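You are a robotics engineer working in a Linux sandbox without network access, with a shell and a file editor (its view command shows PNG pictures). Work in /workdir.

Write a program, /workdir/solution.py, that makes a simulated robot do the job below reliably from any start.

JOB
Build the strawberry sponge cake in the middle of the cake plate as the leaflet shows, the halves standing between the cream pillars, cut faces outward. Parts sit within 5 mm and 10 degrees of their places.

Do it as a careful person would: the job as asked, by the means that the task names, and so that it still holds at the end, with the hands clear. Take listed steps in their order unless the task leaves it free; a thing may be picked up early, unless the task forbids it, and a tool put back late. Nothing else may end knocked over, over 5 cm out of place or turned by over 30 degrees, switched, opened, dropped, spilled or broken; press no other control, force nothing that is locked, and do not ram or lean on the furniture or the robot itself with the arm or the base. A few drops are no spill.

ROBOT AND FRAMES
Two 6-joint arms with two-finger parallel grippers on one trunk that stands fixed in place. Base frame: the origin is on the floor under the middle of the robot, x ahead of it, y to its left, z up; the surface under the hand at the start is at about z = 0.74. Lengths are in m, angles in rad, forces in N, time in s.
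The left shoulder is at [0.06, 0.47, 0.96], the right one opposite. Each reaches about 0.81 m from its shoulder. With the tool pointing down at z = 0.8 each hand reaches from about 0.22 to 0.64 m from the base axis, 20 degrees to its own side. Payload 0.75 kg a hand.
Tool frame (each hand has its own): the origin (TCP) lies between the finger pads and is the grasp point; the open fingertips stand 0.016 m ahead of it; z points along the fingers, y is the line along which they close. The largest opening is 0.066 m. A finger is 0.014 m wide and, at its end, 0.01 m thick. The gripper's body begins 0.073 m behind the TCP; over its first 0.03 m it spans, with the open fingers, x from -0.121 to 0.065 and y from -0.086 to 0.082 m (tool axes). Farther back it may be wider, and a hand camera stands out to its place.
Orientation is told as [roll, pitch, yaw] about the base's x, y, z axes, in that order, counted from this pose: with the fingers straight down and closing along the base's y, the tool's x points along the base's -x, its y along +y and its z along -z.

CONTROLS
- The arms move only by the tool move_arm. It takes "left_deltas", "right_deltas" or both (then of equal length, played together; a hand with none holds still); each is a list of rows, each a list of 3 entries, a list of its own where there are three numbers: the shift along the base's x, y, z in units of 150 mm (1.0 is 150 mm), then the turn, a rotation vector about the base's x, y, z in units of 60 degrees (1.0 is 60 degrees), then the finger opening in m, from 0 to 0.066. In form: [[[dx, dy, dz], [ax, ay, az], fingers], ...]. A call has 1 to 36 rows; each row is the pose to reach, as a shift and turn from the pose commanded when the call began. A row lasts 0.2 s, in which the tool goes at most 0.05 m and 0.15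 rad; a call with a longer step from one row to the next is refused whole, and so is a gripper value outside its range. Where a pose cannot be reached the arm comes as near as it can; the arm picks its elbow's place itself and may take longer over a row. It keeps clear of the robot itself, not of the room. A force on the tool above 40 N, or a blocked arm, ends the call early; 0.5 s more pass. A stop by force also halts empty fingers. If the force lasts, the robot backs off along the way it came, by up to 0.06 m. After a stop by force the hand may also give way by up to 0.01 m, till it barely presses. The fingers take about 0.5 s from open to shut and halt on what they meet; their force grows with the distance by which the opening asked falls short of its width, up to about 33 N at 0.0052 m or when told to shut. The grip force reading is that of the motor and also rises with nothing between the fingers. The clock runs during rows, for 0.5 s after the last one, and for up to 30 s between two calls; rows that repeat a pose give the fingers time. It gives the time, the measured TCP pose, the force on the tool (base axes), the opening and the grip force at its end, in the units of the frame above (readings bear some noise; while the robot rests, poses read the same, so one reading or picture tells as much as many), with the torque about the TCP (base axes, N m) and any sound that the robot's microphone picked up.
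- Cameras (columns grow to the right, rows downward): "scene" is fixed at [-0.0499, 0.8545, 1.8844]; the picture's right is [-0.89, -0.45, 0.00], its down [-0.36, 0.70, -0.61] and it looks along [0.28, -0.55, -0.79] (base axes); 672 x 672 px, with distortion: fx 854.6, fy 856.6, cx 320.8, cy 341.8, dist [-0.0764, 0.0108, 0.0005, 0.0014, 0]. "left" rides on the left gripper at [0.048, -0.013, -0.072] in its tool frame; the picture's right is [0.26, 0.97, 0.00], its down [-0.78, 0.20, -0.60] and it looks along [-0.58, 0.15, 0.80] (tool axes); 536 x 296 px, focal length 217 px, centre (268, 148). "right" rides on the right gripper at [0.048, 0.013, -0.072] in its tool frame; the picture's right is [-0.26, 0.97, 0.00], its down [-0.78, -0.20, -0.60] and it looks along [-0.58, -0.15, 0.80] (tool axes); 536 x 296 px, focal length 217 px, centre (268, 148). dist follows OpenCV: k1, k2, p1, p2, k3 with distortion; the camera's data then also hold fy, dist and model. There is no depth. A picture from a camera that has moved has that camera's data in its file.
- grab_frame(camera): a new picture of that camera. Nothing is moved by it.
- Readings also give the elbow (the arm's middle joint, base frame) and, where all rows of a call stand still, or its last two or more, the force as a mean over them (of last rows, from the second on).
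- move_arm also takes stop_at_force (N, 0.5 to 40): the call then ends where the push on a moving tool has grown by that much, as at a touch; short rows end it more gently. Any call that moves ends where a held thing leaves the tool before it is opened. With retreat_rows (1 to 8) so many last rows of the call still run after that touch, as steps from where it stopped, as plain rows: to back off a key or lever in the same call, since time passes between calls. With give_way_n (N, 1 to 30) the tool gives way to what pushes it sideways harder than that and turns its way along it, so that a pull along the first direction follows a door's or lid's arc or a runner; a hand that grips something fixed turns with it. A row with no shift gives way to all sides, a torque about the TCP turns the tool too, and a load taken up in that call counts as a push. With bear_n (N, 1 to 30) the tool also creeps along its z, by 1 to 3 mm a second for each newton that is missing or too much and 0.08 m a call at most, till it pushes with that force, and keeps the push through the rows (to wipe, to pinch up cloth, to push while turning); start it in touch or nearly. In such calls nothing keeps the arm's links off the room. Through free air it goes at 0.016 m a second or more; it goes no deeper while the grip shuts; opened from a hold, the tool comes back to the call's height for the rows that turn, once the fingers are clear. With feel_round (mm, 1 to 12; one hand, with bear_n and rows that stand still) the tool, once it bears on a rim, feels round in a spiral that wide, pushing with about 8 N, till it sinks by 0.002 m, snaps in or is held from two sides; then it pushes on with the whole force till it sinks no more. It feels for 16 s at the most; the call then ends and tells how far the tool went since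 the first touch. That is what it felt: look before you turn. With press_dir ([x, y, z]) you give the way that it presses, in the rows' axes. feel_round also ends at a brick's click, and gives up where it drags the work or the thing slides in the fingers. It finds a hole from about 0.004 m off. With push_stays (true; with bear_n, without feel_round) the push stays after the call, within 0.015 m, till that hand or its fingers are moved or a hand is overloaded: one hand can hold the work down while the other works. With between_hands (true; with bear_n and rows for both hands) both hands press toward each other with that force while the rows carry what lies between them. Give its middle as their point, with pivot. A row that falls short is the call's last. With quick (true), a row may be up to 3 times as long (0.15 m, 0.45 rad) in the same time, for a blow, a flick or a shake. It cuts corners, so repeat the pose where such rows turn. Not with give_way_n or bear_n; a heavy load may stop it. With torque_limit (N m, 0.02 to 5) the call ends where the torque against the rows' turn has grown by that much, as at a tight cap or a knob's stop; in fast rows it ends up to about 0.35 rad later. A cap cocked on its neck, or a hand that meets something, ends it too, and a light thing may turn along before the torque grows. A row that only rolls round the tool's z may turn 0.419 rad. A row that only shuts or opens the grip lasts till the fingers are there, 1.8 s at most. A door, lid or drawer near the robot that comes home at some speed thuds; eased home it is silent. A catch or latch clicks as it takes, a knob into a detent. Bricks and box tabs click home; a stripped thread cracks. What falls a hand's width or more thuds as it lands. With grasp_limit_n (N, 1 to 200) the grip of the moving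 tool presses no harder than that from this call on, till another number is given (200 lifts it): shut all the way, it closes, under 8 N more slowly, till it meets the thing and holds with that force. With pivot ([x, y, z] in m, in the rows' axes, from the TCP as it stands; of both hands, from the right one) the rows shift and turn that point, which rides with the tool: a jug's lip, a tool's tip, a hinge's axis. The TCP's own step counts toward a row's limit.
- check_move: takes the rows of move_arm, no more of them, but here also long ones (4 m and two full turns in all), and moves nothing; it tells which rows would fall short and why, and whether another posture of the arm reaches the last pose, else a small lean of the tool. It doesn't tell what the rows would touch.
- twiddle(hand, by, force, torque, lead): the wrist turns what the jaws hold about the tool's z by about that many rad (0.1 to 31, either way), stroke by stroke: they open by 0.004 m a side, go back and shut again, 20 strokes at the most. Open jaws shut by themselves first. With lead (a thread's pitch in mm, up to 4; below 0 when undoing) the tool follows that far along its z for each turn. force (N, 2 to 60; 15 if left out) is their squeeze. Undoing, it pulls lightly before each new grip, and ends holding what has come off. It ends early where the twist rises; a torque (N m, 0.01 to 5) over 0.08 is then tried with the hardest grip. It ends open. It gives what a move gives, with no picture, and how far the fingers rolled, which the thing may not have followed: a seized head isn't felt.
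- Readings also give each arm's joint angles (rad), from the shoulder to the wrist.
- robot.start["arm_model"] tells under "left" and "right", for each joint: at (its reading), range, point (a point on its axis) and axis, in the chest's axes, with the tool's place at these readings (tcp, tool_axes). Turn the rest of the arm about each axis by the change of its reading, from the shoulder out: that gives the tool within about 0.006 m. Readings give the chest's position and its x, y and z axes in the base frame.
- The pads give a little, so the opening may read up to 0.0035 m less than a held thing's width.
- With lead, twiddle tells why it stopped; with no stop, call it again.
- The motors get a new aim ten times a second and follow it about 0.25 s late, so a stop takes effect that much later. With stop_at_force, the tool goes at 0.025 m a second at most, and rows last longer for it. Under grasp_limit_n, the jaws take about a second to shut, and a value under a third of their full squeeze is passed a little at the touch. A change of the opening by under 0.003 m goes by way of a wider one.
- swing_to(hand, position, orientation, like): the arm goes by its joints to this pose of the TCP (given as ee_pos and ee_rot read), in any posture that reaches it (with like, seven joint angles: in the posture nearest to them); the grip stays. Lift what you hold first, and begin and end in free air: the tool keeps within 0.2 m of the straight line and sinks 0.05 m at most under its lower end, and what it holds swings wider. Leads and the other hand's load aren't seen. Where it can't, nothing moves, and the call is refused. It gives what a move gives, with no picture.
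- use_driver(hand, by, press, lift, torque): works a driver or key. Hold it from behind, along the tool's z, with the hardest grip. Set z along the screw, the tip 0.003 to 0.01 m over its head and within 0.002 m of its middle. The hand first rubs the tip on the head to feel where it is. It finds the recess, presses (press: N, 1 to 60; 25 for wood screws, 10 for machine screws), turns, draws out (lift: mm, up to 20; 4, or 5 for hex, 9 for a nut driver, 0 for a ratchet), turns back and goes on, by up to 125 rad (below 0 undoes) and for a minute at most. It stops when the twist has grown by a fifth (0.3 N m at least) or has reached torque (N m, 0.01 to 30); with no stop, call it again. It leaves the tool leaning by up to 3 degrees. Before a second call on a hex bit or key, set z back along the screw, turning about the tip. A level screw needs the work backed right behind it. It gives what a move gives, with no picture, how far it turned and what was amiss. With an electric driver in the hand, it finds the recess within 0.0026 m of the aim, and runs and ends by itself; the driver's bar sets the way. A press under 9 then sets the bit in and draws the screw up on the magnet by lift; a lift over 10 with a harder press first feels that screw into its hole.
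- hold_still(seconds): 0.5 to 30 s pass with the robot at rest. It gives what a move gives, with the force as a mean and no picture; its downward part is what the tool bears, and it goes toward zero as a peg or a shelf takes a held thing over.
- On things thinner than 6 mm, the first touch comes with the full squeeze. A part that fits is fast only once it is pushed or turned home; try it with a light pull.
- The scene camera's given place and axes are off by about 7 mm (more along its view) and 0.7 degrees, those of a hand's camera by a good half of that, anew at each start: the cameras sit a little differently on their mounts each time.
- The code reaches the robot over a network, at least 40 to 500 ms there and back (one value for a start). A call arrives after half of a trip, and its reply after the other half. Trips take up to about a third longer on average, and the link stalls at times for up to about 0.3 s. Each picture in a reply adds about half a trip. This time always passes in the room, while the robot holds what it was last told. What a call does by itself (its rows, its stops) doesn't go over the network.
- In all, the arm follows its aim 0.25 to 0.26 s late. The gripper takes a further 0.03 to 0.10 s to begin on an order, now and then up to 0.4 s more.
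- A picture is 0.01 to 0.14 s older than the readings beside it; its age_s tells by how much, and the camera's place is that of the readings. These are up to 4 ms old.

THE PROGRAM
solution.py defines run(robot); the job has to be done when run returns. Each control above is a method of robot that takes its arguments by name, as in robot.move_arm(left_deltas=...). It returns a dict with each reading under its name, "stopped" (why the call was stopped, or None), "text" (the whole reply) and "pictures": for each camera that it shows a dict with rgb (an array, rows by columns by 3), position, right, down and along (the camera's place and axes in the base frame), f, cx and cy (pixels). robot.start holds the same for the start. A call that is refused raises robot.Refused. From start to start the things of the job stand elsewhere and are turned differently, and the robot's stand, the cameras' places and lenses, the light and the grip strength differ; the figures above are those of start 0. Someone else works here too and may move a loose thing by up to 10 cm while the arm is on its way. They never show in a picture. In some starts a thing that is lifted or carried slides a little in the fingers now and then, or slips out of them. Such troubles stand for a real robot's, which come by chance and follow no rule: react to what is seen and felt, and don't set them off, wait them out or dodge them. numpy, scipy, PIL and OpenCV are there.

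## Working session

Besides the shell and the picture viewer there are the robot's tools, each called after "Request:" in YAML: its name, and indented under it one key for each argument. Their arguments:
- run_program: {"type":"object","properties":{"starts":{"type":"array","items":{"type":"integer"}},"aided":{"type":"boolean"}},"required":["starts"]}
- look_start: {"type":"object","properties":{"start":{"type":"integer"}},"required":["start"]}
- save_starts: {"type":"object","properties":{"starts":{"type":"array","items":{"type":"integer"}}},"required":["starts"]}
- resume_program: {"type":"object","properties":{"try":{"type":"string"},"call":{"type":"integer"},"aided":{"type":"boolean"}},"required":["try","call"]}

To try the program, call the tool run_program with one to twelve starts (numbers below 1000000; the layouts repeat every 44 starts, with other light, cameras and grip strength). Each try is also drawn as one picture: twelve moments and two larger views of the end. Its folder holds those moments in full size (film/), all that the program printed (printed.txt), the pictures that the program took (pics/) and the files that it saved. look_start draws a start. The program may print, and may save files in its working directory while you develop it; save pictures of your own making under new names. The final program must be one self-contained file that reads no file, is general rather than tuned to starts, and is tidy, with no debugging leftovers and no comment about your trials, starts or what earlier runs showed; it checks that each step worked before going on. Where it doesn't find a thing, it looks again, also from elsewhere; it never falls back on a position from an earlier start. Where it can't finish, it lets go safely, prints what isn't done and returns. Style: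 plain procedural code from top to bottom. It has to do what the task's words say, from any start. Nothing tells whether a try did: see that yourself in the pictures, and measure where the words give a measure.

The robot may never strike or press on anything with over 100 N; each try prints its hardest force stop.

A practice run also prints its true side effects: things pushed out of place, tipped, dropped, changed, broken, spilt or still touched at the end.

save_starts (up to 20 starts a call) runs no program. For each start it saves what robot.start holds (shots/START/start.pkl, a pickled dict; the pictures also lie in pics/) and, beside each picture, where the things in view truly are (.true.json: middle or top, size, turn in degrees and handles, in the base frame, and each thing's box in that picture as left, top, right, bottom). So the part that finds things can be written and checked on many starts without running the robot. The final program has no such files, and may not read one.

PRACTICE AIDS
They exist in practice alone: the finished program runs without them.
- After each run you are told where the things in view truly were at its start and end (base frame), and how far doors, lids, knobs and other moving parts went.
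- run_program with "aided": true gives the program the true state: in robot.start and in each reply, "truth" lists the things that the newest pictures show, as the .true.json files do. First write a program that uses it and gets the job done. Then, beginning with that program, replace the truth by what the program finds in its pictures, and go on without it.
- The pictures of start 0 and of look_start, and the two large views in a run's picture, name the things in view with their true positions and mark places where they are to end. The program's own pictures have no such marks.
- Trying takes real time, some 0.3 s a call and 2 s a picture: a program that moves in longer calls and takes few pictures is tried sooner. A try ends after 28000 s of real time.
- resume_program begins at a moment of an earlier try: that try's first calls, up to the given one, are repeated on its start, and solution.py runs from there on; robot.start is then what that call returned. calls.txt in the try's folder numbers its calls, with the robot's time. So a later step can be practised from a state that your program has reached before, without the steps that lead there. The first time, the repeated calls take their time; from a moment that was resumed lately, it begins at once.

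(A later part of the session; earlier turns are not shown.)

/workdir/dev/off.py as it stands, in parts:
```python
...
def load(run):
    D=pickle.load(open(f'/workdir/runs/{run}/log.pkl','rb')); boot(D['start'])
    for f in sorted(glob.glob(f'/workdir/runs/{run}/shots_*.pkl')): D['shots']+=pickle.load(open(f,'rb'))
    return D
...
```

View /workdir/runs/031_start441/film.png

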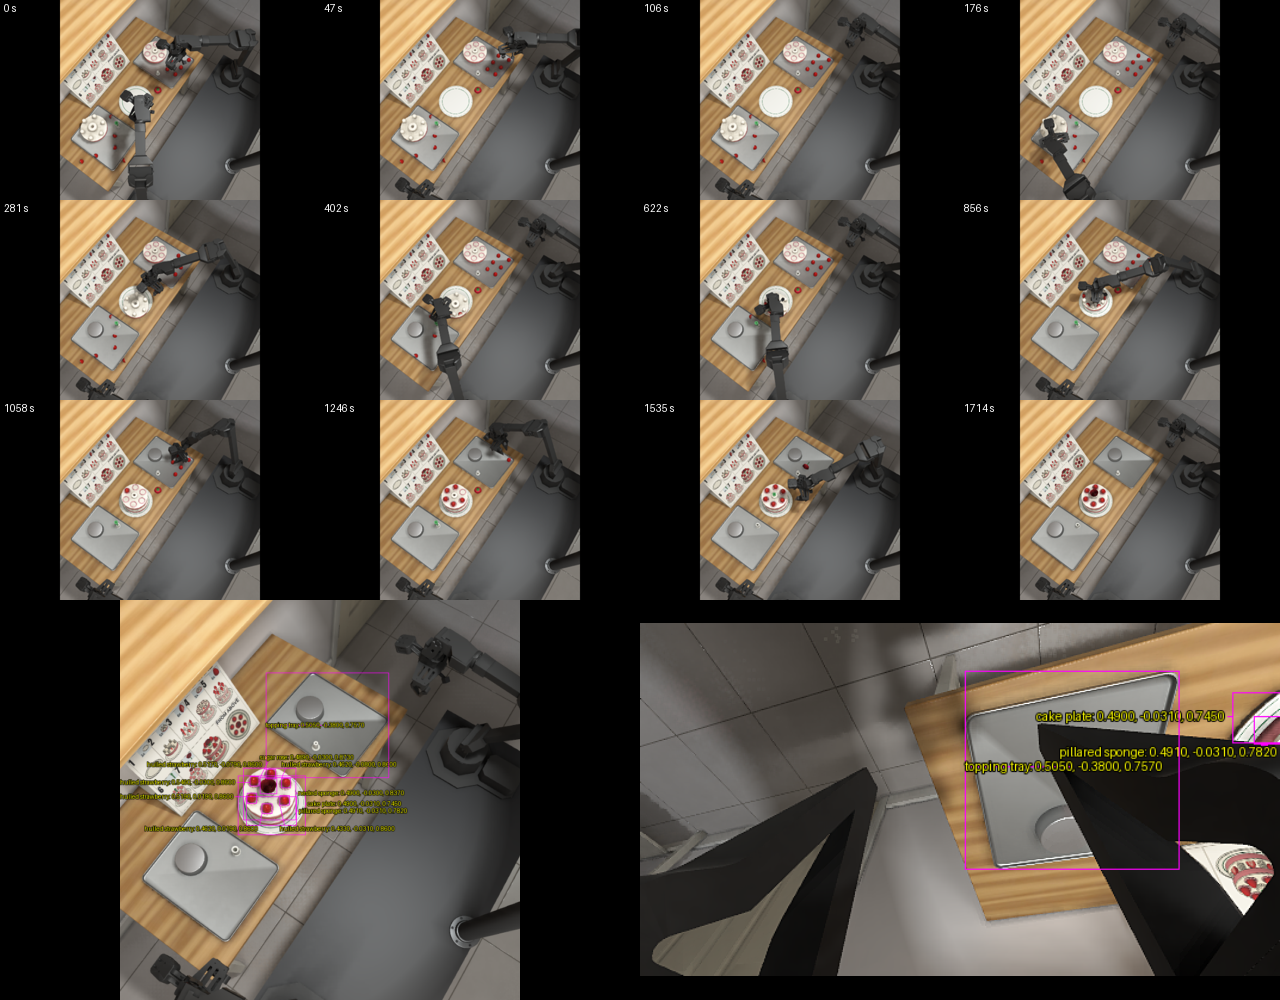

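```bash
cd /workdir; head -3 runs/031_start469/calls.txt; grep -c -i "left the tool\|stop" runs/031_*/calls.txt; cat runs/031_start441/pics/840_left.json | head -c 600; echo; cat > /tmp/v.py <<'E'
import glob,json,cv2,numpy as np
P={441:(490,-31),452:(551,45),469:(518,-119),473:(495,-34),480:(546,-67)}
rows=[]
for s,c in P.items():
    c=np.array([c[0]/1e3,c[1]/1e3,0.815]); fs=sorted(glob.glob(f'/workdir/runs/031_start{s}/pics/*.json'),key=lambda f:int(f.split('/')[-1].split('_')[0]))
    n=int(fs[-1].split('/')[-1].split('_')[0]); C=[]
    for f in fs:
        if 'scene' in f or int(f.split('/')[-1].split('_')[0])<0.68*n: continue
        j=json.load(open(f)); p=np.array(j['position']); d=c-p; z=d@j['along']
        if z<0.1: continue
        u=np.array([d@j['right'],d@j['down']])/z*j['f']+(j['cx'],j['cy']); el=np.degrees(np.arcsin(-d[2]/np.linalg.norm(d)))
        if 70<u[0]<466 and 45<u[1]<170 and z<0.4: C.append((el,np.degrees(np.arctan2(-d[1],-d[0])),f,u,z))
    C.sort(key=lambda x:x[0]); ch=[]
    for x in C:
        if all(abs((x[1]-y[1]+180)%360-180)>25 for y in ch): ch.append(x)
    ims=[]
    for el,az,f,u,z in ch[:5]:
        k=125/(0.12*217/z); im=cv2.warpAffine(cv2.imread(f[:-4]+'png'),np.array([[k,0,125-k*u[0]],[0,k,110-k*u[1]]]),(250,220),flags=cv2.INTER_CUBIC)
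        ims.append(cv2.putText(im,'%d #%s az%.0f'%(s,f.split('/')[-1][:3],az),(2,12),0,0.45,(0,255,255)))
    ims+=[np.zeros((220,250,3),np.uint8)]*(5-len(ims)); rows.append(np.hstack(ims))
cv2.imwrite('/workdir/view/a.png',np.vstack(rows))
E
python3 /tmp/v.py
```

```text
1 2.6 s move_arm
2 3.7 s move_arm
3 7.1 s move_arm
runs/031_start441/calls.txt:0
runs/031_start445/calls.txt:0
runs/031_start449/calls.txt:0
runs/031_start452/calls.txt:0
runs/031_start458/calls.txt:0
runs/031_start462/calls.txt:0
runs/031_start465/calls.txt:0
runs/031_start469/calls.txt:0
runs/031_start473/calls.txt:0
runs/031_start477/calls.txt:0
runs/031_start480/calls.txt:0
runs/031_start482/calls.txt:0
{"position": [0.4948, 0.0031, 1.0377], "right": [-0.9095, -0.3963, 0.1256], "down": [-0.3745, 0.9121, 0.1668], "along": [-0.1806, 0.1046, -0.978], "f": 216.9, "cx": 268.0, "cy": 148.0, "age_s": 0.056}
```

View /workdir/view/a.png

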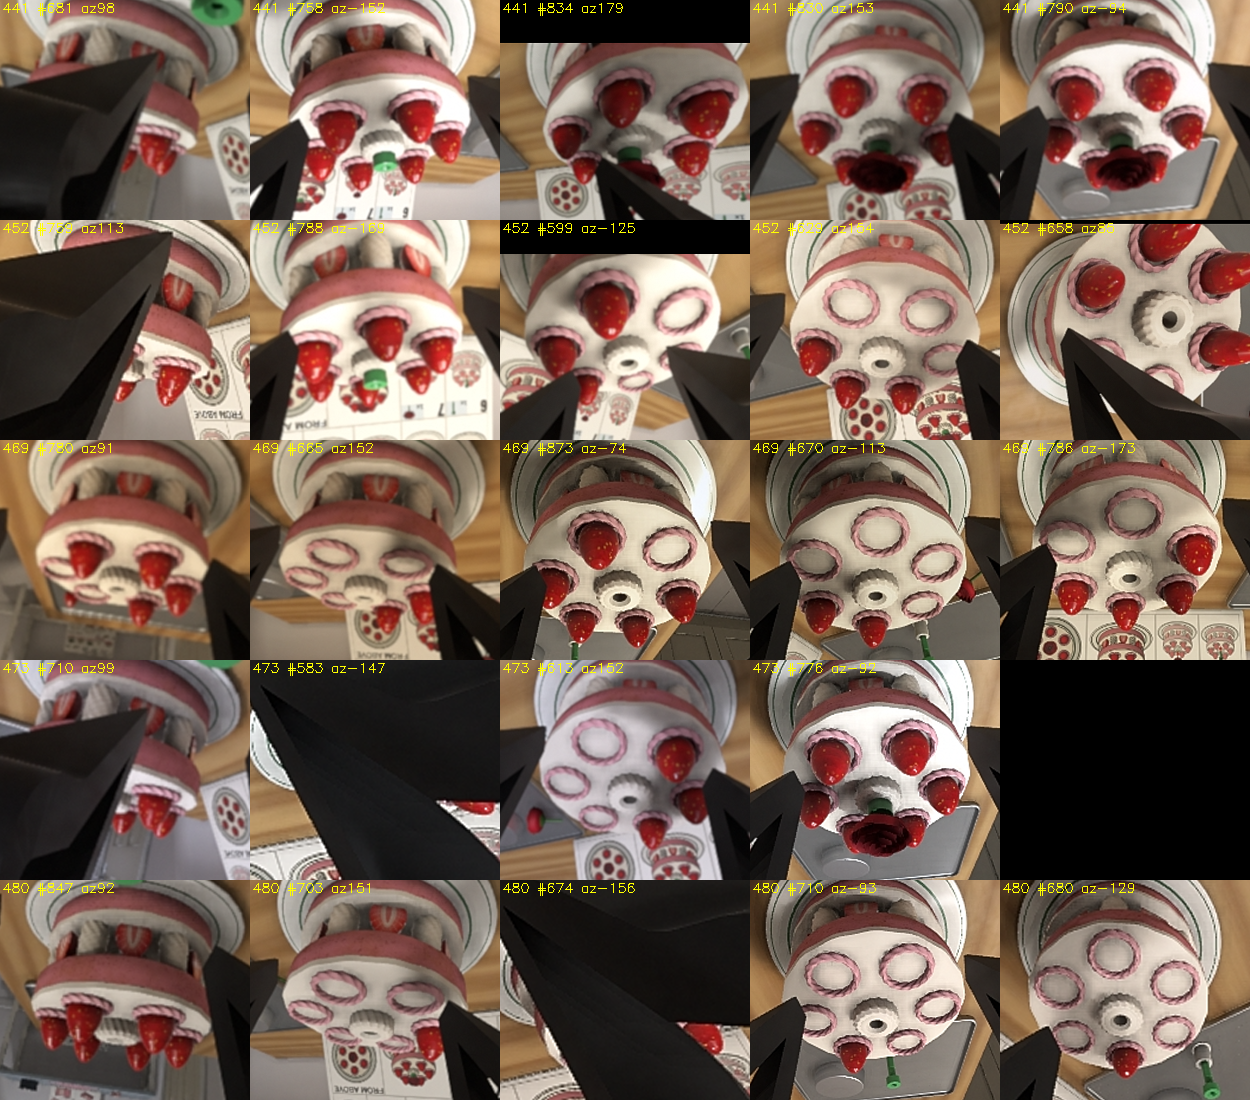

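```bash
cd /workdir; grep -n "def overview" -A12 solution.py; cat > /tmp/w.py <<'E'
import glob,json,numpy as np,sys
for d in sorted(glob.glob('/workdir/runs/031_*')+glob.glob('/workdir/runs/029_start3[23][30]')):
    T={int(l.split()[0]):float(l.split()[1]) for l in open(d+'/calls.txt')}
    K={int(l.split()[0]):l.split()[3] for l in open(d+'/calls.txt')}
    S=[]
    for f in glob.glob(d+'/pics/*.json'):
        if 'scene' in f: continue
        S.append((int(f.split('/')[-1].split('_')[0]),f.split('_')[-1][0],json.load(open(f))['position']))
    S.sort(); g=[T[c] for c in sorted(K) if K[c]=='grab_frame']
    bursts=[]
    for i in range(len(g)-15):
        if g[i]>120 and g[i+15]-g[i]<62 and (not bursts or g[i]-bursts[-1]>60): bursts.append(g[i])
    print(d[-12:],len(S),len(g),[round(b) for b in bursts])
E
python3 /tmp/w.py; grep -h "stock" runs/029_start323/log.txt runs/029_start330/log.txt | cut -c1-60
```

```text
961:def overview(hand, askew=0.0):
962-    """Pictures of this hand's side of the table, from high up; askew turns the hand for a fresh look."""
963-    use(hand)
964-    fingers(hand, WIDEST)
965-    views = []
966-    for x, y, heading, tilt in OVERVIEW:
967-        travel(hand, np.array([x, y * SIDE[hand], 1.02]), attitude(np.radians(heading * SIDE[hand]) + askew, np.radians(tilt)))
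968-        views.append(snap(hand))
969-    return views
970-
971-
972-# ---------------------------------------------------------------- knowing where things are
973-
029_start323 279 277 [865, 1139, 1510]
029_start330 183 181 [595, 718]
031_start441 202 200 [872]
031_start445 173 171 [741]
031_start449 188 186 [461, 774]
031_start452 199 197 [624]
031_start458 162 160 [572]
031_start462 222 220 [664, 911]
031_start465 248 246 [752, 1633]
031_start469 247 245 [1116, 1332, 1478]
031_start473 194 192 [641, 837]
031_start477 171 169 [611]
031_start480 214 212 [936, 1068]
031_start482 219 217 [981, 1114]
 119.4   299   29 stock [0, 0, 0, 0] 0.3943939403362574 0.78
1590.4  2399  136 stock [0, 0, 0, 0]
 108.1   295   29 stock [0, 0, 0, 0] 0.25498681666171785 0.6
 772.2  1354  114 stock [0, 0, 0, 0]
```

```bash
cd /workdir; cat > /tmp/w.py <<'E'
import glob,json
for d in sorted(glob.glob('/workdir/runs/031_*')+glob.glob('/workdir/runs/029_start3[23][30]')):
    S=sorted((int(f.split('/')[-1].split('_')[0]),json.load(open(f))['position'][2]) for f in glob.glob(d+'/pics/*.json') if 'scene' not in f)
    out=[];run=0
    for n,z in S:
        run=run+1 if z>1.055 else 0
        if run==7 and n>80: out.append(n)
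    print(d[-12:],'table searched again at pictures',out)
E
python3 /tmp/w.py; cmp solution.py runs/031_start441/solution.py && echo "solution.py is the file that ran"
```

```text
029_start323 table searched again at pictures [912]
029_start330 table searched again at pictures [465]
031_start441 table searched again at pictures []
031_start445 table searched again at pictures []
031_start449 table searched again at pictures [505]
031_start452 table searched again at pictures []
031_start458 table searched again at pictures []
031_start462 table searched again at pictures []
031_start465 table searched again at pictures [991]
031_start469 table searched again at pictures [639, 754, 841]
031_start473 table searched again at pictures [587]
031_start477 table searched again at pictures []
031_start480 table searched again at pictures [678]
031_start482 table searched again at pictures [658]
solution.py is the file that ran
```

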